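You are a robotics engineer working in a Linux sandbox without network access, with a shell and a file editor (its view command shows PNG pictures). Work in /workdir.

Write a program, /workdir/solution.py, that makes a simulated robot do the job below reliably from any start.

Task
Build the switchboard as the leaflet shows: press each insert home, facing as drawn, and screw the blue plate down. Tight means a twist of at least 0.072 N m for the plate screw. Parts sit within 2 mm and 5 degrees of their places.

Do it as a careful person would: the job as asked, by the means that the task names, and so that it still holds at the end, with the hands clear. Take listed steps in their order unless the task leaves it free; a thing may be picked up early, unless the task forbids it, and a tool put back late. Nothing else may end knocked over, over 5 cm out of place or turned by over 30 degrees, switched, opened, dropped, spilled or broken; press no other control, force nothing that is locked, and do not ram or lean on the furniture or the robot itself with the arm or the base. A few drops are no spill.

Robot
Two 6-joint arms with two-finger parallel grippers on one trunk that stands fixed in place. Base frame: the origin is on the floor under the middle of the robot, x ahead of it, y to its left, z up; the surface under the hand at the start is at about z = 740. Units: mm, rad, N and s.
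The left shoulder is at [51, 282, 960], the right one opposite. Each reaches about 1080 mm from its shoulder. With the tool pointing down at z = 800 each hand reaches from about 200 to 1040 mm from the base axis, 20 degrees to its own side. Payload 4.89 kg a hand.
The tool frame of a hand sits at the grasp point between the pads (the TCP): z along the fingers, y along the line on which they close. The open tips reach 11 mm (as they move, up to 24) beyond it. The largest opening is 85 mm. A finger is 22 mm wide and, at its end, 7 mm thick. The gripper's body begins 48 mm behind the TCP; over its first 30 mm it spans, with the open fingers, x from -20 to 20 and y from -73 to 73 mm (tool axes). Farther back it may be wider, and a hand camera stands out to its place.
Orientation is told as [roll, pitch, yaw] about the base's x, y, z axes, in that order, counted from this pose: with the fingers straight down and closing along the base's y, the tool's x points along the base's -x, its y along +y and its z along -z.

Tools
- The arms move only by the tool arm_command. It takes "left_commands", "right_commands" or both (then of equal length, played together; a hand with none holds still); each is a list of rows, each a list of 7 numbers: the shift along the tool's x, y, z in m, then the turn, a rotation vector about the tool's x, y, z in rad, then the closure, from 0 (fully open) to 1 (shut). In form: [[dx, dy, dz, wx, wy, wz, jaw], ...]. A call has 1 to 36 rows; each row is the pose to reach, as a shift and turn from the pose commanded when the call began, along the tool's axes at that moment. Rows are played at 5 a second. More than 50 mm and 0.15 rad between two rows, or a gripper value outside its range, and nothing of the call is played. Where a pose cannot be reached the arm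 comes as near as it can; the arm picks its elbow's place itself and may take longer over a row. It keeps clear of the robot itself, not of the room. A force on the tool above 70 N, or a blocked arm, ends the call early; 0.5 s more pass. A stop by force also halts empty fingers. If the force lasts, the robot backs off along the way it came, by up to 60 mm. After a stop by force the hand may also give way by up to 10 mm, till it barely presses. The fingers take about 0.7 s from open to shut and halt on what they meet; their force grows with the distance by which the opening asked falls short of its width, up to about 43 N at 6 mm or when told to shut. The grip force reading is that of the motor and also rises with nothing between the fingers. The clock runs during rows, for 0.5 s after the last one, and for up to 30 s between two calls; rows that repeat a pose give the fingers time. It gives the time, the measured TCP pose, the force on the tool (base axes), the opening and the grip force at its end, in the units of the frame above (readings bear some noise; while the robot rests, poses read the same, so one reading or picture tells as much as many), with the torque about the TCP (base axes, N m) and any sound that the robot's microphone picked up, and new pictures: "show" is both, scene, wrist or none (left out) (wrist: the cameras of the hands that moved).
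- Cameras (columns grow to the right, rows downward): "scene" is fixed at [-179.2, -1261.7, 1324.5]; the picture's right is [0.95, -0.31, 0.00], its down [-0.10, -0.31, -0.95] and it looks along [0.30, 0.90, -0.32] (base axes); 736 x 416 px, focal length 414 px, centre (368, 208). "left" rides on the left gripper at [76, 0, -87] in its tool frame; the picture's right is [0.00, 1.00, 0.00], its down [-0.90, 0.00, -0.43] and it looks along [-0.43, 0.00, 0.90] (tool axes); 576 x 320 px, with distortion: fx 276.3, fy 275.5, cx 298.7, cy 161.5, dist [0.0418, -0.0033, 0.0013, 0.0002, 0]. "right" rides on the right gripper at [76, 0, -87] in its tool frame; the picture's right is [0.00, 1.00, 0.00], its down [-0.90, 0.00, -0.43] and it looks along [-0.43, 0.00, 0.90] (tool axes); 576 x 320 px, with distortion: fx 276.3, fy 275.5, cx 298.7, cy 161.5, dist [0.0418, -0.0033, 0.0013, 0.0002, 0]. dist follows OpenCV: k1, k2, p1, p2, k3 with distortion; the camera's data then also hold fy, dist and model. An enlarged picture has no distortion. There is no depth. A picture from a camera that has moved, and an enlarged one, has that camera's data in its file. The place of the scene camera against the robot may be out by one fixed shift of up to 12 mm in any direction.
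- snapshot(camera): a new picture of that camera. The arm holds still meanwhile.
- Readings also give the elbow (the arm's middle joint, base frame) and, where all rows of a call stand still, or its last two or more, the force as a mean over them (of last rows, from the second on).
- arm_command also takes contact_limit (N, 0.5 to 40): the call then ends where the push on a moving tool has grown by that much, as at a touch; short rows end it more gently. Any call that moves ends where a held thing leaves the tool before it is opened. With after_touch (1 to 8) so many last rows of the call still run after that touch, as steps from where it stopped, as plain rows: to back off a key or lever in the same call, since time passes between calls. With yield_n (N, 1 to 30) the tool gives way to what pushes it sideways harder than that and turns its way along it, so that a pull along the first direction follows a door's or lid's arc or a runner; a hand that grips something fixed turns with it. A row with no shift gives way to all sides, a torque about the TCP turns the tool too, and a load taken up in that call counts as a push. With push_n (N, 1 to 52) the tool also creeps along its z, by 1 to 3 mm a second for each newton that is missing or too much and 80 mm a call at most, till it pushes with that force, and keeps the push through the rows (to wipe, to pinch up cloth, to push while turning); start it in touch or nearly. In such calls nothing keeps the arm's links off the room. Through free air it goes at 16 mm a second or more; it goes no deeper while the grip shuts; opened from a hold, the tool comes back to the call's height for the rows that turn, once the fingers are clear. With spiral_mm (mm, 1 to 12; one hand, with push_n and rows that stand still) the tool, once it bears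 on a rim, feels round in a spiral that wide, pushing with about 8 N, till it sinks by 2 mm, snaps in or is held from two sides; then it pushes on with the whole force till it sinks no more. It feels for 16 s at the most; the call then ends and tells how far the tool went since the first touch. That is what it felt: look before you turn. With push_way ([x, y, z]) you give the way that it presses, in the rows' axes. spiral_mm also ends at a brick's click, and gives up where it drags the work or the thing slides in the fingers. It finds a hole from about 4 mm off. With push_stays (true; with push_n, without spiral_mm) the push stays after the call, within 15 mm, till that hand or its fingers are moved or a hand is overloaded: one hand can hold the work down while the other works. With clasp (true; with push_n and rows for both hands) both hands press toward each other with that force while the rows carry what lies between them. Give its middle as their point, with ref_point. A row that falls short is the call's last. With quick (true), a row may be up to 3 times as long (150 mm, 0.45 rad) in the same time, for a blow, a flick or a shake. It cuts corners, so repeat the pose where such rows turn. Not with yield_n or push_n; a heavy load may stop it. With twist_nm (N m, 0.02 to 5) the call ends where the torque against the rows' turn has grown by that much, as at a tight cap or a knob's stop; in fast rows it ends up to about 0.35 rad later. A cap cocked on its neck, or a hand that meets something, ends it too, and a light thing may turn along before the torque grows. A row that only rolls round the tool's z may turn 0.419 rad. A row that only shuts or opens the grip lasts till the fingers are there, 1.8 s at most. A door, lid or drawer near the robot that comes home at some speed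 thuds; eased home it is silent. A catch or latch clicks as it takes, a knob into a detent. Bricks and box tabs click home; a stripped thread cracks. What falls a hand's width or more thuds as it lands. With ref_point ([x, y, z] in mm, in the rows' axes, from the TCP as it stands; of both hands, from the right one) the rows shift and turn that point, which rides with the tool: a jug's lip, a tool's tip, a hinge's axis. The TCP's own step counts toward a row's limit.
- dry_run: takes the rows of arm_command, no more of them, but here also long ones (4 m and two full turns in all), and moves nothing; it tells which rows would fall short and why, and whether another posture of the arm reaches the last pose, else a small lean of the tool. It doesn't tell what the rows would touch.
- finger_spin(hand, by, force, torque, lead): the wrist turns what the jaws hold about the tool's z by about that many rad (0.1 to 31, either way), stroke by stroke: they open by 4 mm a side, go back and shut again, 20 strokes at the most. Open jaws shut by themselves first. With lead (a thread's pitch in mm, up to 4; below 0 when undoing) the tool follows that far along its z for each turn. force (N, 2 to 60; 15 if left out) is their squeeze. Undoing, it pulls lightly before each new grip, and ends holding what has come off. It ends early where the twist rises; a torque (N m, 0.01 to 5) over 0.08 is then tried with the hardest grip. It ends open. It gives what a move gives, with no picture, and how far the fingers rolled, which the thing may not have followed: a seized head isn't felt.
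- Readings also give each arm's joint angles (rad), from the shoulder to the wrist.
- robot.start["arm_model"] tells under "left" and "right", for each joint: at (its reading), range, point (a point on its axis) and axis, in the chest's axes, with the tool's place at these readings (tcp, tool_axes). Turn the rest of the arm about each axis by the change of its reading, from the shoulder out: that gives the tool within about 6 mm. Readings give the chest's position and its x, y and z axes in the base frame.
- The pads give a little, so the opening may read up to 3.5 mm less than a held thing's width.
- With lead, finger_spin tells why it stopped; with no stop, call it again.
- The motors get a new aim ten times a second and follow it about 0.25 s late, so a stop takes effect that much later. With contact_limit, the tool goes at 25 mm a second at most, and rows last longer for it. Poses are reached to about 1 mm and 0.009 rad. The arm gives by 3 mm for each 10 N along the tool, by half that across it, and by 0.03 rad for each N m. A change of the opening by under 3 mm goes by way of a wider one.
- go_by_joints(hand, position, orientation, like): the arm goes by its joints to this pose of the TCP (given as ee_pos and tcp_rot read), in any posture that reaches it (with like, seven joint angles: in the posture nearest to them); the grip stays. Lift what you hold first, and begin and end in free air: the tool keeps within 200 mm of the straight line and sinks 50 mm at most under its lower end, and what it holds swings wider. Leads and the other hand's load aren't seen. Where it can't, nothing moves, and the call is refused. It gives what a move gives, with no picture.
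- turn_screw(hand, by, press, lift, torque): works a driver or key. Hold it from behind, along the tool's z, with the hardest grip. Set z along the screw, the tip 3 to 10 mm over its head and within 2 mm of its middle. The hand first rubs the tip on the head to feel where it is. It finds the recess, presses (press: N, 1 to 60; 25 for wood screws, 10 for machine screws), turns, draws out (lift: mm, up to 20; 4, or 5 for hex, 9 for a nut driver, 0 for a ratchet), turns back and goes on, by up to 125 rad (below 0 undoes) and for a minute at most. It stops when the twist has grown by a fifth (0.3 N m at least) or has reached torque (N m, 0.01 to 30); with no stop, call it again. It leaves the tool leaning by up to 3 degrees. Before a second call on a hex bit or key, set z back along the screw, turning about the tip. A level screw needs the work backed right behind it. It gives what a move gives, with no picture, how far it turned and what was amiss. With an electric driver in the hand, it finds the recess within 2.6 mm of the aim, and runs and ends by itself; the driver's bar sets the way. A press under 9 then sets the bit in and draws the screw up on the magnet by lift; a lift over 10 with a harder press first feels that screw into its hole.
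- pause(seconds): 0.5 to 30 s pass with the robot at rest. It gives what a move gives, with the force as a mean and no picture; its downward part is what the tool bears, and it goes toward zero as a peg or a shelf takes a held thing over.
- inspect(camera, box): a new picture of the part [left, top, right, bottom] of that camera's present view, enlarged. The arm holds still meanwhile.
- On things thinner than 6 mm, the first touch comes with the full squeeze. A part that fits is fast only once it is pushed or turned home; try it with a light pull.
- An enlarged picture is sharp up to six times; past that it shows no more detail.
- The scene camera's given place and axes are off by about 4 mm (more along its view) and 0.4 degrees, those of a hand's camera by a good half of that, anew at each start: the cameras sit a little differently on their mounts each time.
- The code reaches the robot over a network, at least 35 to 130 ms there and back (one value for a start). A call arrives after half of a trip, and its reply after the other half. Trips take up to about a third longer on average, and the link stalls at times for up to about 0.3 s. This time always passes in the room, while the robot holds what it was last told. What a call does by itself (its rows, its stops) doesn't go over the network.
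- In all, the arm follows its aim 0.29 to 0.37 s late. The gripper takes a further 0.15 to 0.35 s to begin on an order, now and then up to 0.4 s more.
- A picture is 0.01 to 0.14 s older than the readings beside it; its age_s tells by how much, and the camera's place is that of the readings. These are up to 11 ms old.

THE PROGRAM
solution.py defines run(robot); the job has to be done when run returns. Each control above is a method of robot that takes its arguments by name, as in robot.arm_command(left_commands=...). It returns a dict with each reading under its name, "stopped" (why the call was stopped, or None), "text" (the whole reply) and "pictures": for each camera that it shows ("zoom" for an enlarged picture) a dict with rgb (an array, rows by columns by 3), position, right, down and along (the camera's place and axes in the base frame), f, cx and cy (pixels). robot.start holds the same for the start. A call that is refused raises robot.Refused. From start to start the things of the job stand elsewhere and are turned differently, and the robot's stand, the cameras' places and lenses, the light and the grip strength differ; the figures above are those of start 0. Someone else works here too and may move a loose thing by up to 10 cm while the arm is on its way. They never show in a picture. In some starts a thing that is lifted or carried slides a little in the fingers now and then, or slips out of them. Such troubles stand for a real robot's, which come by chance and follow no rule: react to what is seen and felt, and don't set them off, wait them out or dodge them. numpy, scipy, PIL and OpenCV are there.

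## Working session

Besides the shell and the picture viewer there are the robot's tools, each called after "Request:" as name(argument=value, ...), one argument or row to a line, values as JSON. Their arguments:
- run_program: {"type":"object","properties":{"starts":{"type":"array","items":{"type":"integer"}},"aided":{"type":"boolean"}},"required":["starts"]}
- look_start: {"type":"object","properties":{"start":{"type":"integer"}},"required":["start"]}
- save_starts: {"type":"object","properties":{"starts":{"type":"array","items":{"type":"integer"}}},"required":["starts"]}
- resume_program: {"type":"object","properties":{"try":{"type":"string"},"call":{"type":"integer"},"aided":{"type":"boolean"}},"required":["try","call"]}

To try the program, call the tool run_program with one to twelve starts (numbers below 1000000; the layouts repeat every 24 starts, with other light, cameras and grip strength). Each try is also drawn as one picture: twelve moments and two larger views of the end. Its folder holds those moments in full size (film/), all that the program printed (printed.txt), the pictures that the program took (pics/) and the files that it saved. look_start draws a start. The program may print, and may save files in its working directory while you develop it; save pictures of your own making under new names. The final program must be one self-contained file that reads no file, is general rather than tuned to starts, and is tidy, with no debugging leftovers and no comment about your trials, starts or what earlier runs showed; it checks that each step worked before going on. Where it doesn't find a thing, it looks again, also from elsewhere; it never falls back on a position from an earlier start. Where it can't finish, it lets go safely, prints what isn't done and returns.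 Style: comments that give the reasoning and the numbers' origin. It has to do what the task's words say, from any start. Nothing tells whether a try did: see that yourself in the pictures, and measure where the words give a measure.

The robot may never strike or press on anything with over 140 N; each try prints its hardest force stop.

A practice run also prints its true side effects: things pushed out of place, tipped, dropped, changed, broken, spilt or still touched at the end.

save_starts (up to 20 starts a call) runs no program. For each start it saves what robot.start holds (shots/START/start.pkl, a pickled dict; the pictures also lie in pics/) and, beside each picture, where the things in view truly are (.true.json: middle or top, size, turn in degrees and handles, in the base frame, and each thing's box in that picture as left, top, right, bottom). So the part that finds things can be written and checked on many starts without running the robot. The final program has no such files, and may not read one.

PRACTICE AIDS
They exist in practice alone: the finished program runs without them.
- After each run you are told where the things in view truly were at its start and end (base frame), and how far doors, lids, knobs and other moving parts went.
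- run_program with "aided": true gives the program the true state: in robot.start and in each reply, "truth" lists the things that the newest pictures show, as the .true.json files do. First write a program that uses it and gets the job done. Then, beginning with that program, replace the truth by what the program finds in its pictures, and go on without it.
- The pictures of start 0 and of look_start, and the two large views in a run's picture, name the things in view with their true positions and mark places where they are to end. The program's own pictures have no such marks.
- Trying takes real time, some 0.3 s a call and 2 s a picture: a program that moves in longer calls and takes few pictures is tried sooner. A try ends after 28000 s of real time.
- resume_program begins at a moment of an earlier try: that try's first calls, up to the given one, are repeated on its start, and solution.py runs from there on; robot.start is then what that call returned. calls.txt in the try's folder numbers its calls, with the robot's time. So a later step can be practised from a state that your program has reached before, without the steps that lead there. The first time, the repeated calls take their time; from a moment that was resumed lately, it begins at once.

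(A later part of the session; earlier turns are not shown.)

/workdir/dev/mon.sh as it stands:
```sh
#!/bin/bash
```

Request:
run_program(
  starts=[30,43,44,28,33,34],
)

```text
start 30: the program ran to its end; ended at 533 s after 206 calls; force stops 0; side effects: none; picture: runs/032_start30/film.png
truly, at the start (base frame, mm): wooden switchboard base middle [784.0, -143.0, 757.0], turned -97.0 degrees; blue face plate middle [727.0, -431.0, 746.0], turned 1.0 degrees; three pin socket middle [602.0, -39.0, 755.0], turned -106.0 degrees; three pin socket middle [922.0, -38.0, 755.0], turned 102.0 degrees; three pin socket middle [774.0, 293.0, 755.0], turned 167.0 degrees; iron regulator middle [1056.0, 35.0, 759.0], turned -169.0 degrees; fuse base middle [1023.0, 180.0, 755.0], turned 100.0 degrees; red main switch middle [733.0, 225.0, 757.0], turned 24.0 degrees; cream switch middle [927.0, -165.0, 757.0], turned 46.0 degrees; cream switch middle [630.0, 109.0, 757.0], turned 67.0 degrees; cream switch middle [720.0, 72.0, 757.0], turned 173.0 degrees; green pilot lamp middle [869.0, 60.0, 756.0], turned 42.0 degrees; black charging outlet middle [848.0, 120.0, 755.0], turned -97.0 degrees; white fuse bridge middle [637.0, 39.0, 752.0], turned -47.0 degrees; plate screw middle [568.0, -102.0, 750.0], turned 6.0 degrees; plate screw middle [589.0, 10.0, 750.0], turned 94.0 degrees
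truly, at the end (base frame, mm): wooden switchboard base middle [783.0, -143.0, 757.0], turned -97.0 degrees; blue face plate middle [727.0, -431.0, 746.0], turned 1.0 degrees; three pin socket middle [826.0, -70.0, 769.0], turned -97.0 degrees; three pin socket middle [814.0, -173.0, 769.0], turned -97.0 degrees; three pin socket middle [820.0, -121.0, 769.0], turned -97.0 degrees; iron regulator middle [1087.0, 24.0, 759.0], turned -166.0 degrees; fuse base middle [1023.0, 180.0, 755.0], turned 100.0 degrees; red main switch middle [733.0, 225.0, 757.0], turned 24.0 degrees; cream switch middle [927.0, -165.0, 757.0], turned 46.0 degrees; cream switch middle [630.0, 109.0, 757.0], turned 67.0 degrees; cream switch middle [720.0, 72.0, 757.0], turned 173.0 degrees; green pilot lamp middle [869.0, 60.0, 756.0], turned 42.0 degrees; black charging outlet middle [848.0, 120.0, 755.0], turned -97.0 degrees; white fuse bridge middle [637.0, 39.0, 752.0], turned -47.0 degrees; plate screw middle [589.0, 10.0, 750.0], turned 94.0 degrees; plate screw middle [660.0, -68.0, 750.0], turned -100.0 degrees
1004s real, 144 calls, 64 views
The regulator: the fingers closed to 0 mm, not 45; trying again.
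The regulator: it lies otherwise than it seemed from afar; trying again.
The regulator: it lies otherwise than it seemed from afar; trying again.
The regulator: the fingers closed to 0 mm, not 45; trying again.
The regulator: no arm can get at it; trying again.
The regulator: no arm can get at it; trying again.
The regulator: no arm can get at it; trying again.

start 43: the program ran to its end; ended at 1428 s after 641 calls; force stops 0; side effects: none; picture: runs/032_start43/film.png
truly, at the start (base frame, mm): wooden switchboard base middle [570.0, 30.0, 757.0], turned -98.0 degrees; blue face plate middle [540.0, -358.0, 746.0], turned 0.0 degrees; three pin socket middle [643.0, 234.0, 755.0], turned -61.0 degrees; three pin socket middle [450.0, 224.0, 755.0], turned 50.0 degrees; three pin socket middle [419.0, 62.0, 755.0], turned -158.0 degrees; iron regulator middle [529.0, 388.0, 759.0], turned 171.0 degrees; fuse base middle [717.0, 83.0, 755.0], turned -154.0 degrees; cream switch middle [545.0, 229.0, 757.0], turned 152.0 degrees; cream switch middle [719.0, 215.0, 757.0], turned 73.0 degrees; cream switch middle [619.0, 334.0, 757.0], turned -147.0 degrees; green pilot lamp middle [437.0, 159.0, 756.0], turned -106.0 degrees; black charging outlet middle [866.0, 170.0, 755.0], turned 22.0 degrees; white fuse bridge middle [486.0, 293.0, 752.0], turned 27.0 degrees; plate screw middle [460.0, -169.0, 750.0], turned 156.0 degrees; plate screw middle [648.0, -191.0, 750.0], turned 65.0 degrees; plate screw middle [591.0, -241.0, 750.0], turned -50.0 degrees
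truly, at the end (base frame, mm): wooden switchboard base middle [570.0, 32.0, 757.0], turned -99.0 degrees; blue face plate middle [571.0, 32.0, 780.0], turned -99.0 degrees; three pin socket middle [616.0, 104.0, 769.0], turned -99.0 degrees; three pin socket middle [608.0, 53.0, 769.0], turned -98.0 degrees; three pin socket middle [600.0, 2.0, 769.0], turned -99.0 degrees; iron regulator middle [592.0, -50.0, 774.0], turned -99.0 degrees; fuse base middle [550.0, 124.0, 769.0], turned 81.0 degrees; cream switch middle [541.0, 66.0, 771.0], turned -99.0 degrees; cream switch middle [532.0, 9.0, 771.0], turned -99.0 degrees; cream switch middle [537.0, 38.0, 771.0], turned -99.0 degrees; green pilot lamp middle [528.0, -20.0, 770.0], turned -99.0 degrees; black charging outlet middle [524.0, -48.0, 769.0], turned -99.0 degrees; white fuse bridge middle [550.0, 124.0, 784.0], turned -99.0 degrees; green cell middle [541.0, -717.0, 779.0], turned -90.0 degrees; rusty cell middle [541.0, -669.0, 779.0], turned -90.0 degrees; green cell middle [541.0, -621.0, 779.0], turned -90.0 degrees
2086s real, 450 calls, 193 views
The plate: the fingers closed to 0 mm, not 7; trying again.
Stopped: it was not found on the bench.  Not put in: screwdriver.  Screws tight:

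start 44: the program ran to its end; ended at 1294 s after 667 calls; force stops 0; side effects: none; picture: runs/032_start44/film.png
truly, at the start (base frame, mm): wooden switchboard base middle [905.0, -203.0, 757.0], turned -162.0 degrees; blue face plate middle [907.0, -429.0, 746.0], turned -4.0 degrees; three pin socket middle [1055.0, 96.0, 755.0], turned -19.0 degrees; three pin socket middle [966.0, 91.0, 755.0], turned -180.0 degrees; three pin socket middle [935.0, 162.0, 755.0], turned -94.0 degrees; iron regulator middle [973.0, 13.0, 759.0], turned 16.0 degrees; fuse base middle [791.0, 199.0, 755.0], turned -110.0 degrees; red main switch middle [794.0, 46.0, 757.0], turned -30.0 degrees; cream switch middle [876.0, -37.0, 757.0], turned -95.0 degrees; cream switch middle [787.0, -45.0, 757.0], turned -171.0 degrees; cream switch middle [808.0, 271.0, 757.0], turned 152.0 degrees; green pilot lamp middle [859.0, 191.0, 756.0], turned 66.0 degrees; black charging outlet middle [726.0, 263.0, 755.0], turned -154.0 degrees; white fuse bridge middle [1055.0, -51.0, 752.0], turned 71.0 degrees; plate screw middle [911.0, 84.0, 750.0], turned -25.0 degrees; plate screw middle [739.0, 22.0, 750.0], turned -168.0 degrees
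truly, at the end (base frame, mm): wooden switchboard base middle [905.0, -206.0, 757.0], turned -162.0 degrees; blue face plate middle [905.0, -206.0, 780.0], turned -162.0 degrees; three pin socket middle [891.0, -246.0, 769.0], turned -162.0 degrees; three pin socket middle [940.0, -230.0, 769.0], turned -162.0 degrees; three pin socket middle [990.0, -214.0, 769.0], turned -162.0 degrees; iron regulator middle [841.0, -263.0, 774.0], turned -162.0 degrees; fuse base middle [977.0, -147.0, 769.0], turned -162.0 degrees; red main switch middle [949.0, -156.0, 771.0], turned -163.0 degrees; cream switch middle [922.0, -165.0, 771.0], turned -162.0 degrees; cream switch middle [867.0, -183.0, 771.0], turned -162.0 degrees; green pilot lamp middle [839.0, -192.0, 770.0], turned 18.0 degrees; black charging outlet middle [812.0, -201.0, 769.0], turned -162.0 degrees; white fuse bridge middle [977.0, -147.0, 784.0], turned -163.0 degrees; plate screw middle [911.0, 84.0, 750.0], turned -25.0 degrees; plate screw middle [993.0, -108.0, 776.0], turned -176.0 degrees; plate screw middle [817.0, -304.0, 776.0], turned -14.0 degrees
1794s real, 512 calls, 157 views
The screw: no arm reaches its place; trying again.
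The screw: no arm reaches its place; trying again.
The screw: no arm reaches its place; trying again.
The screw: no arm reaches its place; trying again.
The screw: no arm reaches its place; trying again.
The screw: no arm reaches its place; trying again.
The screw: no arm reaches its place; trying again.

start 28: the program ran to its end; ended at 1367 s after 661 calls; force stops 0; side effects: none; picture: runs/032_start28/film.png
truly, at the start (base frame, mm): wooden switchboard base middle [582.0, -95.0, 757.0], turned -93.0 degrees; blue face plate middle [589.0, -313.0, 746.0], turned 0.0 degrees; three pin socket middle [716.0, 106.0, 755.0], turned 170.0 degrees; three pin socket middle [487.0, 231.0, 755.0], turned -123.0 degrees; three pin socket middle [780.0, 293.0, 755.0], turned -162.0 degrees; iron regulator middle [445.0, 325.0, 759.0], turned 127.0 degrees; fuse base middle [711.0, -56.0, 755.0], turned 127.0 degrees; red main switch middle [394.0, 244.0, 757.0], turned -29.0 degrees; cream switch middle [390.0, -254.0, 757.0], turned 4.0 degrees; cream switch middle [389.0, 66.0, 757.0], turned 122.0 degrees; cream switch middle [650.0, 83.0, 757.0], turned -131.0 degrees; green pilot lamp middle [543.0, 309.0, 756.0], turned 149.0 degrees; black charging outlet middle [588.0, 197.0, 755.0], turned 12.0 degrees; white fuse bridge middle [494.0, 141.0, 752.0], turned -122.0 degrees; plate screw middle [467.0, -145.0, 750.0], turned -164.0 degrees; plate screw middle [578.0, 137.0, 750.0], turned -165.0 degrees
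truly, at the end (base frame, mm): wooden switchboard base middle [580.0, -90.0, 757.0], turned -92.0 degrees; blue face plate middle [579.0, -91.0, 780.0], turned -92.0 degrees; three pin socket middle [617.0, -14.0, 769.0], turned -93.0 degrees; three pin socket middle [613.0, -118.0, 769.0], turned -92.0 degrees; three pin socket middle [615.0, -66.0, 769.0], turned -92.0 degrees; iron regulator middle [611.0, -170.0, 774.0], turned -92.0 degrees; fuse base middle [549.0, -2.0, 769.0], turned 88.0 degrees; red main switch middle [548.0, -31.0, 771.0], turned -92.0 degrees; cream switch middle [547.0, -60.0, 771.0], turned -92.0 degrees; cream switch middle [546.0, -89.0, 771.0], turned -92.0 degrees; cream switch middle [545.0, -118.0, 771.0], turned -93.0 degrees; green pilot lamp middle [544.0, -147.0, 770.0], turned 88.0 degrees; black charging outlet middle [542.0, -176.0, 769.0], turned -93.0 degrees; white fuse bridge middle [549.0, -2.0, 784.0], turned 87.0 degrees; plate screw middle [650.0, 21.0, 776.0], turned -80.0 degrees; plate screw middle [641.0, -207.0, 776.0], turned 167.0 degrees
1987s real, 480 calls, 183 views
The screwdriver: the right arm stopped short (); trying again.
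The screwdriver: the right arm stopped short (); trying again.
The screwdriver: the right arm stopped short (); trying again.
The screwdriver: the right arm stopped short (); trying again.
The screwdriver: the right arm stopped short (); trying again.
The screwdriver: the right arm stopped short (); trying again.
The screwdriver: the right arm stopped short (); trying again.

start 33: the program ran to its end; ended at 2944 s after 1378 calls; force stops 0; side effects: none; picture: runs/032_start33/film.png
truly, at the start (base frame, mm): wooden switchboard base middle [758.0, -5.0, 757.0], turned -100.0 degrees; blue face plate middle [775.0, -264.0, 746.0], turned -6.0 degrees; three pin socket middle [1075.0, 303.0, 755.0], turned 49.0 degrees; three pin socket middle [667.0, 391.0, 755.0], turned 8.0 degrees; three pin socket middle [720.0, 278.0, 755.0], turned 170.0 degrees; iron regulator middle [899.0, -28.0, 759.0], turned 175.0 degrees; fuse base middle [802.0, 186.0, 755.0], turned -11.0 degrees; red main switch middle [818.0, 318.0, 757.0], turned 56.0 degrees; cream switch middle [947.0, 153.0, 757.0], turned -143.0 degrees; cream switch middle [880.0, 222.0, 757.0], turned -160.0 degrees; cream switch middle [912.0, 364.0, 757.0], turned 99.0 degrees; green pilot lamp middle [764.0, 415.0, 756.0], turned 12.0 degrees; black charging outlet middle [572.0, -98.0, 755.0], turned 51.0 degrees; white fuse bridge middle [597.0, 338.0, 752.0], turned 173.0 degrees; plate screw middle [629.0, -121.0, 750.0], turned 91.0 degrees; plate screw middle [607.0, -50.0, 750.0], turned 89.0 degrees
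truly, at the end (base frame, mm): wooden switchboard base middle [753.0, 2.0, 757.0], turned -100.0 degrees; blue face plate middle [752.0, 2.0, 780.0], turned -100.0 degrees; three pin socket middle [781.0, -29.0, 769.0], turned -100.0 degrees; three pin socket middle [800.0, 73.0, 769.0], turned -100.0 degrees; three pin socket middle [791.0, 22.0, 769.0], turned -100.0 degrees; iron regulator middle [772.0, -80.0, 774.0], turned -100.0 degrees; fuse base middle [735.0, 94.0, 769.0], turned -100.0 degrees; red main switch middle [730.0, 66.0, 771.0], turned -100.0 degrees; cream switch middle [714.0, -20.0, 771.0], turned -100.0 degrees; cream switch middle [724.0, 37.0, 771.0], turned -100.0 degrees; cream switch middle [719.0, 9.0, 771.0], turned -100.0 degrees; green pilot lamp middle [709.0, -48.0, 770.0], turned -101.0 degrees; black charging outlet middle [703.0, -77.0, 769.0], turned -100.0 degrees; white fuse bridge middle [735.0, 94.0, 784.0], turned 79.0 degrees; plate screw middle [708.0, 126.0, 771.0], turned 62.0 degrees
3880s real, 1032 calls, 348 views
The screwdriver: it left the fingers; trying again.
While getting clear: the left arm stopped short (stopped in row 2 (left hand): t
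While getting clear: nothing bears it
While getting clear: the right arm stopped short (stopped in row 12 (right hand)
While getting clear: the right arm stopped short (stopped in row 12 (right hand)
While getting clear: the right arm stopped short (stopped in row 12 (right hand)
Stopped: it was not found on the bench.  Not put in: screwdriver.  Screws tight:

start 34: the program ran to its end; ended at 3340 s after 1557 calls; force stops 0; side effects: none; picture: runs/032_start34/film.png
truly, at the start (base frame, mm): wooden switchboard base middle [727.0, -125.0, 757.0], turned -97.0 degrees; blue face plate middle [772.0, -373.0, 746.0], turned 7.0 degrees; three pin socket middle [565.0, 13.0, 755.0], turned -35.0 degrees; three pin socket middle [872.0, 53.0, 755.0], turned 107.0 degrees; three pin socket middle [615.0, 195.0, 755.0], turned 102.0 degrees; iron regulator middle [608.0, 122.0, 759.0], turned -165.0 degrees; fuse base middle [873.0, 281.0, 755.0], turned -109.0 degrees; red main switch middle [718.0, 87.0, 757.0], turned -22.0 degrees; cream switch middle [902.0, -187.0, 757.0], turned 84.0 degrees; cream switch middle [777.0, 142.0, 757.0], turned -147.0 degrees; cream switch middle [683.0, 252.0, 757.0], turned 76.0 degrees; green pilot lamp middle [698.0, 180.0, 756.0], turned -98.0 degrees; black charging outlet middle [786.0, 77.0, 755.0], turned 79.0 degrees; white fuse bridge middle [899.0, 137.0, 752.0], turned -147.0 degrees; plate screw middle [639.0, 58.0, 750.0], turned 110.0 degrees; plate screw middle [886.0, -131.0, 750.0], turned -104.0 degrees
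truly, at the end (base frame, mm): wooden switchboard base middle [725.0, -127.0, 757.0], turned -97.0 degrees; blue face plate middle [725.0, -127.0, 780.0], turned -97.0 degrees; three pin socket middle [762.0, -105.0, 769.0], turned -97.0 degrees; three pin socket middle [756.0, -157.0, 769.0], turned -97.0 degrees; three pin socket middle [768.0, -54.0, 769.0], turned -97.0 degrees; iron regulator middle [749.0, -209.0, 774.0], turned -97.0 degrees; fuse base middle [702.0, -36.0, 769.0], turned 83.0 degrees; red main switch middle [698.0, -65.0, 771.0], turned -97.0 degrees; cream switch middle [688.0, -152.0, 771.0], turned -97.0 degrees; cream switch middle [691.0, -123.0, 771.0], turned -97.0 degrees; cream switch middle [695.0, -94.0, 771.0], turned -97.0 degrees; green pilot lamp middle [684.0, -180.0, 770.0], turned -97.0 degrees; black charging outlet middle [681.0, -209.0, 769.0], turned 83.0 degrees; white fuse bridge middle [702.0, -36.0, 784.0], turned 83.0 degrees; plate screw middle [805.0, -22.0, 771.0], turned 70.0 degrees; plate screw middle [645.0, -232.0, 771.0], turned -118.0 degrees
4295s real, 1195 calls, 364 views
The screwdriver: it has shifted too far in the fingers; trying again.
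```

```bash
cd /workdir; sed -n '2p;6p;12p;20p' /tmp/mon.log; echo; grep -nE "regulator" runs/032_start30/out.txt | cut -c1-220 | head -60
```

```text
20:   98    rec [v6 v7 v8 v9 v15 v16] regulator (1056.2 33.3 740.0 y-169.7 t0.0) d [ 3.1 -3.   0. ] 9.7 g0.87
143:  328 > install regulator [(78.0 34.0 14.0 y-0.0 t0.0)]
144:  328  > use regulator  
145:  328   < plan regulator [Plan(0.14 right None w45  seat(78.0 34.0 14.0 y-0.0 t0.0)) Plan(0.18 right None w45  seat(78.0 34.0 14.0 y-0.0 t0.0)) Plan(0.33 right None w45  seat(78.0 34.0 14.0 y-0.0 t0.0)) Plan(0.34 rig
146:  328   > pick Plan(11.58 left regulator(1056.2 33.3 740.0 y-169.7 t0.0) w45 [1023.2 27.3 787.7 y10 l0.87] spot(780.0 40.0 740.0 y60.0 t0.0))
147:  344      rec [v49] regulator (1058.6 35.2 740.0 y-169.7 t0.0) d [ 2.4  1.9 -0. ] 0.1 g0.88
149:  355      fit [v50] regulator (1058.6 35.4 740.0 y-169.7 t0.0) d [-0.   0.1 -0. ] 0.0 g0.70
154:The regulator: the fingers closed to 0 mm, not 45; trying again.
156:  361   > seek regulator(1058.6 35.4 740.0 y-169.7 t0.0)
159:  377       rec [v51 v52 v53] regulator (1072.6 29.6 740.0 y-149.7 t0.0) d [ 2.3 -0.8 -0. ] 0.3 g0.97
160:  377       rec [v51 v52 v53] regulator (1194.4 56.0 740.0 y101.4 t0.0) d [-6. -4. -0.] 178.6 g0.02
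161:  377       rec [v51 v52 v53] regulator (1192.6 185.5 762.3 y-0.4 t90.0) d [1.4 1.1 0. ] 180.0 g0.03
162:  377       rec [v51 v52 v53] regulator (1192.5 161.8 762.3 y-135.0 t90.0) d [1.3 3.3 0. ] 90.0 g0.03
163:  377       rec [v51 v52 v53] regulator (1192.6 185.5 762.3 y-0.4 t90.0) d [1.4 1.1 0. ] 90.0 g0.03
164:  377       rec [v51 v52 v53] regulator (1192.5 161.8 762.3 y-90.0 t90.0) d [1.3 3.3 0. ] 0.0 g0.03
165:  377       rec [v51 v52 v53] regulator (1074.5 29.2 740.0 y126.9 t0.0) d [-6.9  2.6  9. ] 180.0 g0.26
166:  377       rec [v51 v52 v53] regulator (1040.1 59.6 770.0 y130.7 t180.0) d [-4.2 -0.4 -0. ] 70.7 g0.09
167:  377       rec [v51 v52 v53] regulator (1073.1 29.4 740.0 y-149.8 t1.4) d [-0.9  0.1  0.7] 3.2 g0.97
168:  377       rec [v51 v52 v53] regulator (1073.1 29.4 740.0 y-149.8 t1.4) d [-0.2  0.1  0.2] 178.6 g0.97
169:  377       rec [v51 v52 v53] regulator (1073.1 29.4 740.0 y-149.8 t1.4) d [ 0.5  0.3 -0.9] 93.5 g0.97
170:  377       rec [v51 v52 v53] regulator (1073.1 29.4 740.0 y-149.8 t1.4) d [-2.7  0.7  2.9] 86.6 g0.97
171:  377       rec [v51 v52 v53] regulator (1077.3 31.3 740.1 y-145.3 t8.4) d [-6.2 -1.8 -0.5] 32.3 g0.51
172:  377    < guesses [v51 v52 v53] regulator [1058.6   35.4  740. ] -> [(1072.6 29.6 740.0 y-149.7 t0.0) (1073.1 29.4 740.0 y-149.8 t1.4) (1073.1 29.4 740.0 y-149.8 t1.4) (1073.1 29.4 740.0 y-149.8 t1.4) (1073.1 29.4 7
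173:  410       rec [v54 v55] regulator (1072.8 30.0 740.0 y-149.9 t0.0) d [0.2 0.5 0. ] 0.1 g0.86
174:  410    < measure regulator(1072.8 30.0 740.0 y-149.9 t0.0) -> 0.86 
175:  410   < plan regulator [Plan(0.14 right None w45  seat(78.0 34.0 14.0 y-0.0 t0.0)) Plan(0.18 right None w45  seat(78.0 34.0 14.0 y-0.0 t0.0)) Plan(0.33 right None w45  seat(78.0 34.0 14.0 y-0.0 t0.0)) Plan(0.34 rig
176:  410   > pick Plan(11.24 left regulator(1072.8 30.0 740.0 y-149.9 t0.0) w45 [1055.9 59.1 787.7 y-60 l0.87] spot(780.0 40.0 740.0 y150.0 t0.0))
177:  417      rec [v56] regulator (1073.8 28.7 740.0 y-59.9 t0.0) d [ 1.  -1.3  0. ] 90.0 g0.86
179:The regulator: it lies otherwise than it seemed from afar; trying again.
181:  419   < plan regulator [Plan(0.14 right None w45  seat(78.0 34.0 14.0 y-0.0 t0.0)) Plan(0.18 right None w45  seat(78.0 34.0 14.0 y-0.0 t0.0)) Plan(0.33 right None w45  seat(78.0 34.0 14.0 y-0.0 t0.0)) Plan(0.34 rig
182:  419   > pick Plan(11.26 left regulator(1073.8 28.7 740.0 y-59.9 t0.0) w45 [1056.9 57.8 787.7 y-60 l0.87] spot(780.0 40.0 740.0 y-120.0 t0.0))
183:  423      rec [v57] regulator (1074.3 28.5 740.0 y-149.9 t0.0) d [ 0.5 -0.3 -0. ] 90.0 g0.83
185:The regulator: it lies otherwise than it seemed from afar; trying again.
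187:  425   < plan regulator [Plan(0.14 right None w45  seat(78.0 34.0 14.0 y-0.0 t0.0)) Plan(0.18 right None w45  seat(78.0 34.0 14.0 y-0.0 t0.0)) Plan(0.33 right None w45  seat(78.0 34.0 14.0 y-0.0 t0.0)) Plan(0.34 rig
188:  425   > pick Plan(11.42 left regulator(1074.3 28.5 740.0 y-149.9 t0.0) w45 [1057.5 57.5 787.7 y120 l0.87] spot(620.0 200.0 740.0 y90.0 t0.0))
189:  434      rec [v58] regulator (1072.3 29.5 740.0 y-149.7 t0.0) d [-2.1  1.1 -0. ] 0.2 g0.87
191:  439      fit [v59] regulator (1071.7 29.4 740.0 y-149.6 t0.0) d [-0.5 -0.1 -0. ] 0.1 g0.83
196:The regulator: the fingers closed to 0 mm, not 45; trying again.
198:  444   > seek regulator(1071.7 29.4 740.0 y-149.6 t0.0)
201:  465       rec [v60 v61 v62] regulator (1087.6 23.8 740.0 y-166.6 t0.0) d [ 4.2 -2.4  0. ] 6.6 g0.98
202:  465       rec [v60 v61 v62] regulator (1047.8 18.1 740.0 y-87.6 t0.0) d [ 5.3 -4.4  0. ] 172.4 g0.03
203:  465       rec [v60 v61 v62] regulator (1219.4 -93.9 762.3 y-104.0 t90.0) d [-5.5  2.9  0. ] 4.0 g0.16
204:  465       rec [v60 v61 v62] regulator (1072.8 29.4 762.3 y-80.6 t90.0) d [-6.3 -2.3  0. ] 0.6 g0.22
205:  465       rec [v60 v61 v62] regulator (1187.9 178.2 762.3 y179.8 t90.0) d [ 0.3 -0.4 -0. ] 90.0 g0.02
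206:  465       rec [v60 v61 v62] regulator (1047.2 42.4 762.3 y-166.3 t90.0) d [ 5.  -0.6  0. ] 90.1 g0.01
207:  465       rec [v60 v61 v62] regulator (1098.2 26.2 740.0 y-76.7 t0.0) d [-0.1  1.8  9. ] 180.0 g0.18
208:  465       rec [v60 v61 v62] regulator (1219.6 -50.3 770.0 y-6.0 t180.0) d [ 0.5 -2.1 -0. ] 84.0 g0.12
209:  465       rec [v60 v61 v62] regulator (1088.2 23.8 740.4 y-166.5 t1.9) d [-2.   0.4  2.2] 2.5 g0.98
210:  465       rec [v60 v61 v62] regulator (1088.2 23.8 740.4 y-166.5 t1.9) d [-0.4  0.4  0.4] 178.9 g0.98
211:  465       rec [v60 v61 v62] regulator (1088.2 23.8 740.4 y-166.5 t1.9) d [-1.   0.2  1.2] 91.7 g0.98
212:  465       rec [v60 v61 v62] regulator (1088.2 23.8 740.4 y-166.5 t1.8) d [-0.4 -0.2  0.6] 87.1 g0.98
213:  465       rec [v60 v61 v62] regulator (1090.0 16.9 741.2 y4.9 t13.2) d [-2.4  5.9  1.1] 168.3 g0.52
214:  465    < guesses [v60 v61 v62] regulator [1071.7   29.4  740. ] -> [(1087.6 23.8 740.0 y-166.6 t0.0) (1088.2 23.8 740.4 y-166.5 t1.9) (1088.2 23.8 740.4 y-166.5 t1.9) (1088.2 23.8 740.4 y-166.5 t1.9) (1088.2 23.8 7
215:  495       rec [v63] regulator (1088.4 23.3 740.0 y-166.6 t0.0) d [ 0.8 -0.5 -0. ] 0.0 g0.81
216:  495    < measure regulator(1088.4 23.3 740.0 y-166.6 t0.0) -> 0.81 
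218:The regulator: no arm can get at it; trying again.
221:The regulator: no arm can get at it; trying again.
224:The regulator: no arm can get at it; trying again.
227:The regulator: no arm can get at it; trying again.
230:The regulator: no arm can get at it; trying again.
```

```bash
cd /workdir; cat /tmp/mon.log | sed -n '3p;10p;20p;30p'; sed -n 1,200p src/35_search.py
```

```text
# ----------------------------------------------------------------------------------- search

def bench_colour(rgb):
    """The bare bench's colour at each pixel: the smoothed mean of the bright, plain pixels."""
    small = cv2.resize(rgb, None, fx=0.25, fy=0.25, interpolation=cv2.INTER_AREA)
    light = small.min(2)
    field = np.median(small[light >= 0.7 * np.percentile(light, 90)], 0)
    for spread in 0.3, 0.2:
        ratio = np.log((small + 1) / (field + 1))
        plain = (abs(ratio.mean(2)) < spread) & (np.ptp(ratio, axis=2) < 0.08)
        weight = plain.astype(np.float32)
        field = ((cv2.GaussianBlur(small * weight[..., None], (0, 0), 12) + 0.01 * field)
                 / (cv2.GaussianBlur(weight, (0, 0), 12)[..., None] + 0.01))
    return cv2.resize(field.astype(np.float32), rgb.shape[1::-1]) + 1


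def tones(colours):
    """Colours in units where 1 is a plain difference: 35 % in brightness, or 15 % in hue."""
    logs = np.log(np.asarray(colours, np.float32) + 0.15)
    light = logs.mean(-1, keepdims=True)
    return (logs - light) / 0.15 + light / 0.6


def mismatch(seen, meant):
    """From 0 for like tones up to 1, so that no odd pixel outweighs the others.  Blur and glare
    pale a strong colour, so it may be off by 0.4 of its own distance from the bench's."""
    off, strength = seen - meant, meant - PLAIN
    square = np.einsum("...k,...k", off, off)
    return square / (square + 1 + 0.16 * np.einsum("...k,...k", strength, strength))


PLAIN = tones(BENCH)
FAR = 1e4                                       # the depth where nothing known is in the way


class Evidence:
    """What a view shows beyond the things whose places are known."""

    def __init__(self, view, scene):
        self.view, self.eye = view, view.camera[:3, 3]
        pixels = np.mgrid[0.5:view.height:2, 0.5:view.width:2].transpose(1, 2, 0)[..., ::-1]
        rays = view.rays(pixels.reshape(-1, 2))
        depth, colour, hand = (
            cv2.resize(layer.reshape(*pixels.shape[:2], -1).astype(np.float32),
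                       (view.width, view.height), interpolation=cv2.INTER_NEAREST)
            for layer in (*render(scene, self.eye, rays), render(view.blinds, self.eye, rays)[0]))
        # The hand is drawn only roughly, so it is taken to hide 6 px more all round.
        self.depth = np.minimum(depth, cv2.erode(np.minimum(hand, FAR), np.ones((13, 13))))
        tone = tones(view.rgb / bench_colour(view.rgb))
        colour = cv2.GaussianBlur(colour, (0, 0), 1.0)
        # What is known may lie in a soft shadow, and be 2 px off.
        shaded = tones(0.8 * colour)
        self.odd = np.min([mismatch(tone, tones(colour))]
                          + [mismatch(tone, np.roll(shaded, step, (0, 1)))
                             for step in ((0, 0), (2, 0), (-2, 0), (0, 2), (0, -2))], 0)
        self.news = (tone - tones(colour)) * np.where(depth < FAR, self.odd ** 2, 1)[..., None]
        self.layers = np.dstack([tone, self.odd])

    def read(self, layer, points, within=5.0):
        """A layer's values at points of the room, and which points nothing known hides."""
        pixels = self.view.pixels(points).astype(np.float32)
        depth = cv2.remap(self.depth, pixels, None, cv2.INTER_NEAREST)
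        distance = np.sqrt(np.einsum("...k,...k", points - self.eye, points - self.eye))
        return (cv2.remap(layer, pixels, None, cv2.INTER_LINEAR),
                (depth > distance - within) & self.view.inside(pixels))


def grid_of(low, high, step, level):
    y, x = np.mgrid[low[1]:high[1] + step / 2:step, low[0]:high[0] + step / 2:step]
    return np.dstack([x, y, np.full(x.shape, level)])


def scan(evidence, shape, way, low, high, count, allowed=lambda spots: True):
    """Tries a shape, resting that way, at every place and heading between low and high.

    The views are laid over each other at the height of its top, and compared with the shape
    drawn likewise.  Gives the best poses, each with its correlation.
    """
    box = corners(shape, way)
    step, level = min(shape.size.max() / 24, 4.0), box[:, 2].max()
    if is_round(shape):                         # it has no flat top that would show
        step, level = max(step, 1.2), box[:, 2].mean()
    pad = math.ceil((np.linalg.norm(box[:, :2], axis=1).max() + 7) / step)
    margin = np.full(2, pad * step)
    spots = grid_of(-margin, margin, step, level)
    drawn = 0
    for angle in np.arange(6) * math.pi / 3:
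        eye = np.append(180 * heading(angle), level + 360)
        rays = (spots - eye).reshape(-1, 3)
        colour = render([(shape, way)], eye, rays / np.linalg.norm(rays, axis=1)[:, None])[1]
        drawn += tones(cv2.GaussianBlur(colour.reshape(spots.shape), (0, 0), 0.8)) / 6
    window = (abs(spots[..., :2]) < box[:, :2].max(0) + 6).all(2).astype(np.float32)

    spots = grid_of(low - margin, high + margin, step, level)
    picture, seen = np.zeros(spots.shape, np.float32), np.zeros(spots.shape[:2], np.float32)
    for item in evidence:
        news, free = item.read(item.news, spots)
        weight = free * (400 / np.linalg.norm(spots - item.eye, axis=2)) ** 4    # near is sharp
        picture += weight[..., None] * news
        seen += weight
    picture /= seen[..., None] + 0.05
    layers = [*cv2.split(picture), (picture ** 2).sum(2)]

    facings = shape.facings if abs(way[2, 2]) > 0.9 else 1
    yaws = np.arange(0, 2 * math.pi / facings, min(math.pi / 18, 12 / shape.size.max()))
    scores = []
    for yaw in yaws[:1] if shape is SCREW and way[2, 2] > 0.9 else yaws:
        spin = cv2.getRotationMatrix2D((pad, pad), -math.degrees(yaw), 1)
        mask, model = (cv2.warpAffine(layer, spin, window.shape, borderMode=cv2.BORDER_REPLICATE)
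                       for layer in (window, drawn))
        mask /= mask.sum()
        model -= np.tensordot(mask, model, 2)
        *means, square = (cv2.matchTemplate(layer, mask, cv2.TM_CCORR) for layer in layers)
        shared = cv2.matchTemplate(picture, model * mask[..., None], cv2.TM_CCORR)
        scores.append(2 * shared / (square - sum(mean ** 2 for mean in means)
                                    + (mask[..., None] * model ** 2).sum()))
    best, found = np.max(scores, 0) * allowed(spots[pad:-pad, pad:-pad]), []
    while len(found) < count and best.max() > 0.25:
        i, j = np.unravel_index(best.argmax(), best.shape)
        yaw = yaws[np.argmax([score[i, j] for score in scores])]
        found.append((shift(*spots[i + pad, j + pad, :2]) @ turn(z=yaw) @ way, best[i, j]))
        cv2.circle(best, (int(j), int(i)), round(0.45 * shape.size.max() / step), 0, -1)
    return found


@functools.lru_cache(None)
def samples(shape):
    """Patches of a shape's surface: places, normals, tones when level and upright, and areas."""
    step = math.sqrt(shape.size @ np.roll(shape.size, 1)) / 18          # about 650 patches
    centre, rows = shape.size * UP / 2, []
    for axis, side in itertools.product(range(3), (-1, 1)):
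        normal, u, v = np.roll(np.diag(shape.size), -axis, 0)
        normal = side * normal / shape.size[axis]
        counts = np.array([max(2, round(norm(edge) / step)) for edge in (u, v)])
        shares = (np.array(list(np.ndindex(*counts))) + 0.5) / counts - 0.5
        eye = centre + 1e5 * normal
        rays = (centre + shares @ [u, v] - eye) / 1e5
        depths, colours = shape.cast(eye, rays, normal)
        rows += [[*(eye + ray * depth), *normal, *tones(colour), *tones(colour * SIDE_LIGHT),
                  norm(u) * norm(v) / counts.prod()]
                 for ray, depth, colour in zip(rays, depths, colours) if depth < np.inf]
    rows = np.array(rows, np.float32)
    # Small marks tell the shapes apart, so a rare colour counts for more.
    _, colour, count = np.unique(rows[:, 6:9], axis=0, return_inverse=True, return_counts=True)
    rows[:, 12] *= np.minimum(np.sqrt(count.max() / count), 4)[colour.ravel()]
    return np.split(rows, [3, 6, 9, 12], 1)


def gains(evidence, shape, poses):
    """For many poses: how much of what is odd in the views the shape's patches would explain."""
    points, normals, level, upright, area = samples(shape)
    poses = poses.astype(np.float32)
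    spots = points @ poses[:, :3, :3].transpose(0, 2, 1) + poses[:, None, :3, 3]
    meant = upright + np.clip(poses[:, 2, :3] @ normals.T, 0, 1)[..., None] * (level - upright)
    total = 0
    for item in evidence:
        layers, free = item.read(item.layers, spots, 3.0)
        sight = np.einsum("nk,nkj->nj", item.eye - poses[:, :3, 3], poses[:, :3, :3])
        facing = np.maximum(sight @ normals.T, 0) / np.linalg.norm(sight, axis=1)[:, None]
        total += ((layers[..., 3] - mismatch(layers[..., :3], meant)) * facing * free) @ area[:, 0]
    return total


def breed(evidence, shape, spots, chance):
    """Finds a thing that may lie anyhow on others, near one of the spots.

    Of many random poses the best ones, no two alike, are kept and varied ever less.
    """
    size, centre = shape.size.max(), shift(z=shape.size[2] / 2)
    ways = np.array(resting(shape)) @ centre
    poses = ways[chance.integers(len(ways), size=3000)]
    spin = Rotation.from_rotvec(np.outer(chance.uniform(-math.pi, math.pi, len(poses)), UP))
    poses[:, :3, :3] = spin.as_matrix() @ poses[:, :3, :3]
    poses[:, :3, 3] += spots[chance.integers(len(spots), size=len(poses))]
    for vary, count in zip(np.geomspace(1, 0.08, 12), np.geomspace(50, 5, 12)):
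        noise = vary * chance.normal(size=(len(poses), 6))
        noise[::30] = 0
        poses[:, :3, 3] += noise[:, :3] * size / 8
        noise[:, 3:] *= min(0.3, 15 / size)
        poses[:, :3, :3] = Rotation.from_rotvec(noise[:, 3:]).as_matrix() @ poses[:, :3, :3]
        rest, best = poses[np.argsort(-gains(evidence, shape, poses @ inverse(centre)))], []
        while len(rest) and len(best) < count:
            best.append(rest[0])
            rest = rest[(np.linalg.norm((rest - rest[0])[:, :3, 3], axis=1) > size / 3)
                        | (np.einsum("nij,ij->n", rest[:, :3, :3], rest[0, :3, :3]) < 2.6)]
        poses = np.repeat(best, 30, 0)
    return list(best @ inverse(centre))


def is_flat(shape):
    return shape.size[0] == BASE.size[0]


def is_round(shape):
    return not len(shape.blocks)


def resting(shape):
```

```bash
cd /workdir; grep -nE "screwdriver" runs/032_start43/out.txt | cut -c1-200 | head -24; echo; grep -nE -B12 "closed to 0" runs/032_start43/out.txt | cut -c1-200 | head -30
```

```text
534:  896 > use screwdriver  
535:  896  > seek screwdriver(570.5 29.9 740.0 y-98.1 t0.0)
538:  913      rec [v137 v138 v139] screwdriver (446.2 112.2 756.2 y85.0 t93.9) d [-8.1 -5.9 -2.9] 10.0 g0.01
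539:  913      rec [v137 v138 v139] screwdriver (460.7 -223.1 774.2 y-79.1 t99.4) d [-9.4 -2.9  5.4] 14.4 g0.01
540:  913      rec [v137 v138 v139] screwdriver (412.6 -221.8 734.3 y-96.8 t86.5) d [ 0.3 -2.3  3.6] 9.8 g0.01
541:  913      rec [v137 v138 v139] screwdriver (407.9 94.5 714.6 y96.0 t80.2) d [0.5 0.7 7.1] 10.9 g0.01
542:  913      rec [v137 v138 v139] screwdriver (303.6 140.5 673.6 y63.3 t85.5) d [16.9 -2.3 -0. ] 6.4 g0.02
543:  913      rec [v137 v138 v139] screwdriver (353.4 163.5 763.9 y79.9 t86.4) d [ 4.1 -9.8  4.6] 5.2 g0.13
544:  913      rec [v137 v138 v139] screwdriver (446.3 72.5 765.6 y21.7 t94.6) d [-4.6 -2.8 -2.5] 1.9 g0.00
545:  913   < guesses [v137 v138 v139] screwdriver [570.5  29.9 740. ] -> [] 
548:  945      rec [v140 v141 v142] screwdriver (449.5 112.0 763.2 y83.9 t96.5) d [-7.3 -5.5 -0.5] 12.5 g0.01
549:  945      rec [v140 v141 v142] screwdriver (469.3 -219.1 784.5 y-78.4 t101.9) d [-4.6 -0.5 11.2] 15.8 g0.01
550:  945      rec [v140 v141 v142] screwdriver (356.3 -139.8 760.1 y-80.7 t94.8) d [ 5.   0.6 -1.6] 5.7 g0.27
551:  945      rec [v140 v141 v142] screwdriver (327.7 167.9 724.9 y88.2 t83.8) d [ 7.8 -2.3 -0. ] 2.0 g0.19
552:  945      rec [v140 v141 v142] screwdriver (385.8 148.5 760.4 y61.4 t100.5) d [ 3.3  1.2 -0. ] 8.5 g0.01
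553:  945      rec [v140 v141 v142] screwdriver (405.1 -191.9 719.5 y-98.6 t81.9) d [-1.7  4.4 -1. ] 8.4 g0.02
554:  945      rec [v140 v141 v142] screwdriver (418.1 -18.4 753.0 y-8.8 t107.0) d [ 4.5 -2.9 -0.4] 3.3 g0.03
555:  945   < guesses [v140 v141 v142] screwdriver [570.5  29.9 740. ] -> [] 
558:  976      rec [v143 v144 v145] screwdriver (446.1 -223.5 758.3 y-84.5 t94.1) d [ 0.6 11.  -1. ] 12.7 g0.01
559:  976      rec [v143 v144 v145] screwdriver (605.3 -74.8 762.9 y-21.7 t95.4) d [-2.5  3.3  1.3] 8.9 g0.14
560:  976      rec [v143 v144 v145] screwdriver (346.3 -314.6 752.9 y-79.0 t93.2) d [ 1.6  5.8 -0. ] 0.3 g0.25
561:  976      rec [v143 v144 v145] screwdriver (433.7 -98.8 766.0 y19.1 t105.3) d [ 0.6  5.5 -3.9] 2.7 g0.02
562:  976      rec [v143 v144 v145] screwdriver (384.4 -24.6 735.0 y62.9 t85.9) d [ 2.6 -5.8  2.4] 5.5 g0.01
563:  976      rec [v143 v144 v145] screwdriver (407.6 114.4 717.5 y98.6 t80.4) d [2.9 3.2 2.9] 7.0 g0.01

378-  614    fit [v101 v102 v103] fuse bridge (550.1 122.4 772.1 y-99.0 t0.0) d [ 0.1 -0.2  0.2] 0.3 g0.95
379-  614 < faults -> [] 
380-  614 > install plate [(0.0 0.0 34.0 y-0.0 t0.0)]
381-  614  > use plate  
382-  614   < plan plate [Plan(0.13 left None w7  seat(0.0 0.0 34.0 y-0.0 t0.0)) Plan(0.19 left None w7  seat(0.0 0.0 34.0 y-0.0 t0.0)) Plan(0.09 right None w7  seat(0.0 0.0 34.0 y-0.0 t0.0)) Plan(0.3
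383-  614   > pick Plan(0.21 left plate(542.2 -356.4 739.3 y-0.1 t0.0) w7 [542.2 -356.4 768.9 y-0 l0.00] seat(0.0 0.0 34.0 y-0.0 t0.0))
384-  624      rec [v104] plate (540.9 -357.4 739.6 y-0.5 t0.0) d [-1.3 -1.   0.3] 0.4 g0.81
385-  632    < servo (540.9 -357.4 769.2 y-0.5 t180.0) 0.60 0.02 -> None [-0.5  0.1 -0.2]
386-  632      fit [v105] plate (539.1 -355.9 739.9 y-0.5 t0.0) d [-1.8  1.5  0.3] 0.0 g0.35
387-  634    < servo (539.1 -355.9 769.5 y-0.5 t180.0) 1.00 0.04 -> None [0.  0.1 0. ]
388-  636    < grip 0 -> None tq0.02 [539.1 -355.8 769.5 y-0 l0.00] F[-0.2  0.6 -0.1] w0.2  
389-  638    < grip 15.00 -> None tq0.03 [539.1 -355.8 769.5 y-0 l0.00] F[ 0.2 -0.3  0.1] w14.9  
390:  638   ! pick the fingers closed to 0 mm, not 7
391:The plate: the fingers closed to 0 mm, not 7; trying again.
```

```bash
cd /workdir; sed -n 392,425p runs/032_start43/out.txt | cut -c1-180 | grep -v "g0.[012]"; sed -n 1,40p runs/032_start43/out.txt | cut -c1-160; pgrep -f mon.sh; cat /tmp/mon.log | head
```

```text
  638   > recover
  640   > seek plate(539.1 -355.9 739.9 y-0.5 t0.0)
  656       fit [v106 v107 v108] board (571.5 32.7 739.5 y-98.7 t0.0) d [ 1.   0.5 -0.5] 0.1 g0.74
  656    < track_board [v106 v107 v108] -> True (571.5 32.7 739.5 y-98.7 t0.0)
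  656       rec [v106 v107 v108] plate (539.3 -327.7 739.1 y-0.6 t0.0) d [ 2.2 -1.8 -0.9] 0.6 g0.81
  656       rec [v106 v107 v108] plate (539.3 -327.7 739.0 y-0.6 t0.1) d [-0.2  3.3  1. ] 10.4 g0.81
  656       rec [v106 v107 v108] plate (539.3 -327.7 739.0 y-0.6 t0.1) d [3.8 3.6 8.2] 179.7 g0.81
  656       rec [v106 v107 v108] plate (655.4 -328.9 735.5 y-0.6 t2.9) d [-1.7 -3.6  0.7] 4.4 g0.32
  656    < guesses [v106 v107 v108] plate [ 539.1 -355.9  740. ] -> [(539.3 -327.7 739.1 y-0.6 t0.0) (539.3 -327.7 739.0 y-0.6 t0.1) (539.3 -327.7 739.0 y-0.6 t0.1)] 
  682       rec [v109 v110] plate (539.2 -327.7 739.6 y-0.6 t0.0) d [-0.   0.1  0.5] 0.0 g0.81
  682    < measure plate(539.2 -327.7 739.6 y-0.6 t0.0) -> 0.81 
  682   < plan plate [Plan(0.13 left None w7  seat(0.0 0.0 34.0 y-0.0 t0.0)) Plan(0.19 left None w7  seat(0.0 0.0 34.0 y-0.0 t0.0)) Plan(0.09 right None w7  seat(0.0 0.0 34.0 y-0.0
  682   > pick Plan(0.21 left plate(539.2 -327.7 739.6 y-0.6 t0.0) w7 [539.2 -327.7 769.1 y-1 l0.00] seat(0.0 0.0 34.0 y-0.0 t0.0))
  686      rec [v111] plate (539.1 -327.1 739.7 y-0.5 t0.0) d [-0.1  0.5  0.1] 0.0 g0.80
  692    < servo (539.1 -327.1 769.2 y-0.5 t180.0) 0.60 0.02 -> None [-0.1 -0.   0.6]
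  692      fit [v112] plate (539.0 -327.0 739.9 y-0.5 t0.0) d [-0.1  0.1  0.2] 0.0 g0.74
  692    < servo (539.0 -327.0 769.5 y-0.5 t180.0) 1.00 0.04 -> None [ 0.1 -0.1  0.3]
  694    < grip 0 -> None tq0.00 [539.0 -327.0 769.9 y-1 l0.00] F[-0.1  0.8  0.5] w8.3  
  694      fit [v113] plate (539.1 -326.7 739.9 y-0.6 t0.1) d [ 0.1  0.4 -0. ] 0.1 g0.74
  695    < comes_up left -> True 
  695   > lay_plate left (0.0 0.0 34.0 y-0.0 t0.0)
  700       fit [v114] plate (572.6 33.4 820.4 y-98.5 t0.6) d [1.4 0.7 0.2] 0.3 g0.67
  700       fit [v114] plate (572.6 33.4 820.4 y-98.5 t0.6) d [1.4 0.7 4.2] 0.3 g0.67
  700    < check_hold left -> None [ 0.8  1.7 29.8 -0.3  0.2  0.1]
  700       fit [v115] board (570.7 31.2 739.3 y-98.7 t0.0) d [-0.  -0.  -0.1] 0.1 g0.95
  700    < track_board [v115] -> True (570.7 31.2 739.3 y-98.7 t0.0)
  704       fit [v115 v116] board (570.8 31.1 739.4 y-98.7 t0.0) d [0.1 0.2 0.1] 0.0 g0.95
  704    < track_board [v115 v116] 2 -> True (570.8 31.1 739.4 y-98.7 t0.0)
  708    < servo (569.1 30.6 827.3 y-98.5 t179.7) 0.40 0.00 8 -> None [ 0.3 -0.3  0.1]
  716    < servo (569.1 30.6 816.3 y-98.5 t179.7) 0.40 0.00 8 -> None [-0.1  0.2 -0. ]
  718    < push 6 10 -> None tq-0.03 [569.2 30.9 803.7 y-98 l0.01] F[ 1.6 -1.4  3.9] w8.3  
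    0 > survey
    0  > find_board right
    7     rec [v0] board (619.9 -334.1 740.1 y-90.3 t0.0) d [-2.1 -4.1  0.1] 174.9 g0.02
    7     rec [v0] board (818.9 -351.6 740.0 y-42.1 t0.0) d [-11.1   2.4  -0. ] 5.1 g0.03
    7     rec [v0] board (947.0 -50.3 740.0 y2.4 t0.0) d [-7.  -8.3  0. ] 4.5 g0.07
   20     rec [v2] board (571.7 32.8 741.3 y-98.6 t0.0) d [ 1.7 -1.2  1.3] 0.6 g1.00
   20     rec [v2] board (568.2 -357.5 740.2 y-1.1 t0.0) d [ 6.2 12.5  0.2] 178.6 g0.05
   20     rec [v2] board (802.1 -112.6 740.0 y-110.5 t0.0) d [-7.9  9.4  0. ] 1.3 g0.03
   20  > calibrate right
   45     rec [v3 v4 v5 v6 v7] base (570.5 29.9 740.3 y-98.1 t0.0) d [ 0. -0. -0.] 0.0 g0.99
   45  < calibrate -> None (array([-3.2, -3.1,  2.6, -0.2,  0.3, -0.4]), array([ 0. ,  0. , -0.3]), '(570.5 29.9 740.0 y-98.1 t0.0)')
   63  > calibrate left
   92     rec [v12 v13 v14 v15 v16] base (571.2 29.5 740.5 y-98.5 t0.0) d [ 0. -0. -0.] 0.0 g0.98
   92  < calibrate -> None (array([ 0.9, -0.5,  0.3,  0. , -0.2,  0. ]), array([-0.7,  0.4, -0.5]), '(570.5 29.9 740.0 y-98.1 t0.0)')
  112    rec [v8 v9 v10 v11 v17 v18] plate (542.2 -356.4 739.3 y-0.1 t0.0) d [ 3.7 -2.3 -0.7] 0.1 g0.80
  112    rec [v8 v9 v10 v11 v17 v18] socket (450.3 223.7 740.0 y49.7 t0.0) d [-0.4 -0.2  0. ] 0.3 g0.86
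  112    rec [v8 v9 v10 v11 v17 v18] socket (642.6 233.7 740.0 y-60.7 t0.0) d [0.5 0.6 0. ] 0.7 g0.96
  112    rec [v8 v9 v10 v11 v17 v18] socket (418.4 62.7 740.0 y-157.9 t0.0) d [-0.8 -1.3  0. ] 2.1 g0.95
  112    rec [v8 v9 v10 v11 v17 v18] regulator (529.6 387.3 740.0 y170.9 t0.0) d [2.7 1.8 0. ] 0.9 g0.65
  112    rec [v8 v9 v10 v11 v17 v18] fuse base (717.0 83.4 740.0 y26.0 t0.0) d [ 0.6 -1.   0. ] 4.0 g0.71
  112    rec [v8 v9 v10 v11 v17 v18] main switch (394.1 362.8 740.0 y-37.8 t0.0) d [ 1.  -0.4  0. ] 2.2 g0.76
  112    rec [v8 v9 v10 v11 v17 v18] cream switch (718.9 215.0 740.0 y73.1 t0.0) d [0.6 0.5 0. ] 3.1 g0.79
  112    rec [v8 v9 v10 v11 v17 v18] cream switch (545.9 228.7 740.0 y152.2 t0.0) d [ 0.4 -0.6  0. ] 2.2 g0.82
  112    rec [v8 v9 v10 v11 v17 v18] cream switch (619.4 333.7 740.0 y-147.0 t0.0) d [-0.5  0.2  0. ] 3.0 g0.73
  112    rec [v8 v9 v10 v11 v17 v18] cream switch (694.4 222.5 740.0 y-107.1 t0.0) d [ 0.2 -1.3  0. ] 2.9 g0.35
  112    rec [v8 v9 v10 v11 v17 v18] pilot lamp (437.4 158.3 740.0 y73.9 t0.0) d [-0.4 -0.5  0. ] 3.9 g0.78
  112    rec [v8 v9 v10 v11 v17 v18] charging outlet (866.1 169.1 740.0 y21.4 t0.0) d [2.9 1.  0. ] 1.4 g0.74
  112    rec [v8 v9 v10 v11 v17 v18] fuse bridge (486.2 293.2 740.0 y26.6 t0.0) d [-0.3  0.7  0. ] 3.4 g0.72
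  112    rec [v8 v9 v10 v11 v17 v18] screw (593.1 -240.1 740.0 y-0.0 t0.0) d [-1.3  0.8 -0. ] 0.0 g0.67
  112    rec [v8 v9 v10 v11 v17 v18] screw (386.3 128.1 740.0 y-0.0 t0.0) d [-0.6  0.6  0. ] 0.0 g0.74
  112    rec [v8 v9 v10 v11 v17 v18] screw (649.8 -190.6 740.0 y-0.0 t0.0) d [-2.3 -0.1  0. ] 0.0 g0.68
  112    rec [v8 v9 v10 v11 v17 v18] screw (960.8 -163.7 740.0 y-0.0 t0.0) d [2.7 4.  0. ] 0.0 g0.40
  112    rec [v8 v9 v10 v11 v17 v18] screw (460.1 -167.7 740.0 y-0.0 t0.0) d [ 0.   1.2 -0. ] 0.0 g0.67
  112    rec [v8 v9 v10 v11 v17 v18] screw (962.2 -334.1 740.0 y-0.0 t0.0) d [ 5.3 -6.8  0. ] 0.0 g0.40
  112    rec [v8 v9 v10 v11 v17 v18] screw (959.5 -193.3 740.0 y-0.0 t0.0) d [ 2.6 -5.2  0. ] 0.0 g0.64
  112    rec [v8 v9 v10 v11 v17 v18] screw (844.1 -252.0 740.0 y-0.0 t0.0) d [ 1.2  0.9 -0. ] 0.0 g0.37
  112    rec [v8 v9 v10 v11 v17 v18] screw (832.4 558.2 740.0 y-0.0 t0.0) d [2.7 1.2 0. ] 0.0 g0.57
  112    rec [v8 v9 v10 v11 v17 v18] screw (856.4 193.9 740.0 y-0.0 t0.0) d [ 5.1 -5.6  0. ] 0.0 g0.43
  150     rec [v21 v22] screw (387.0 129.1 740.0 y-0.0 t0.0) d [0.7 1.1 0. ] 0.0 g0.77
  150  < measure screw(387.0 129.1 740.0 y-0.0 t0.0) -> 0.77 
bash: line 253: setsid: command not found
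```

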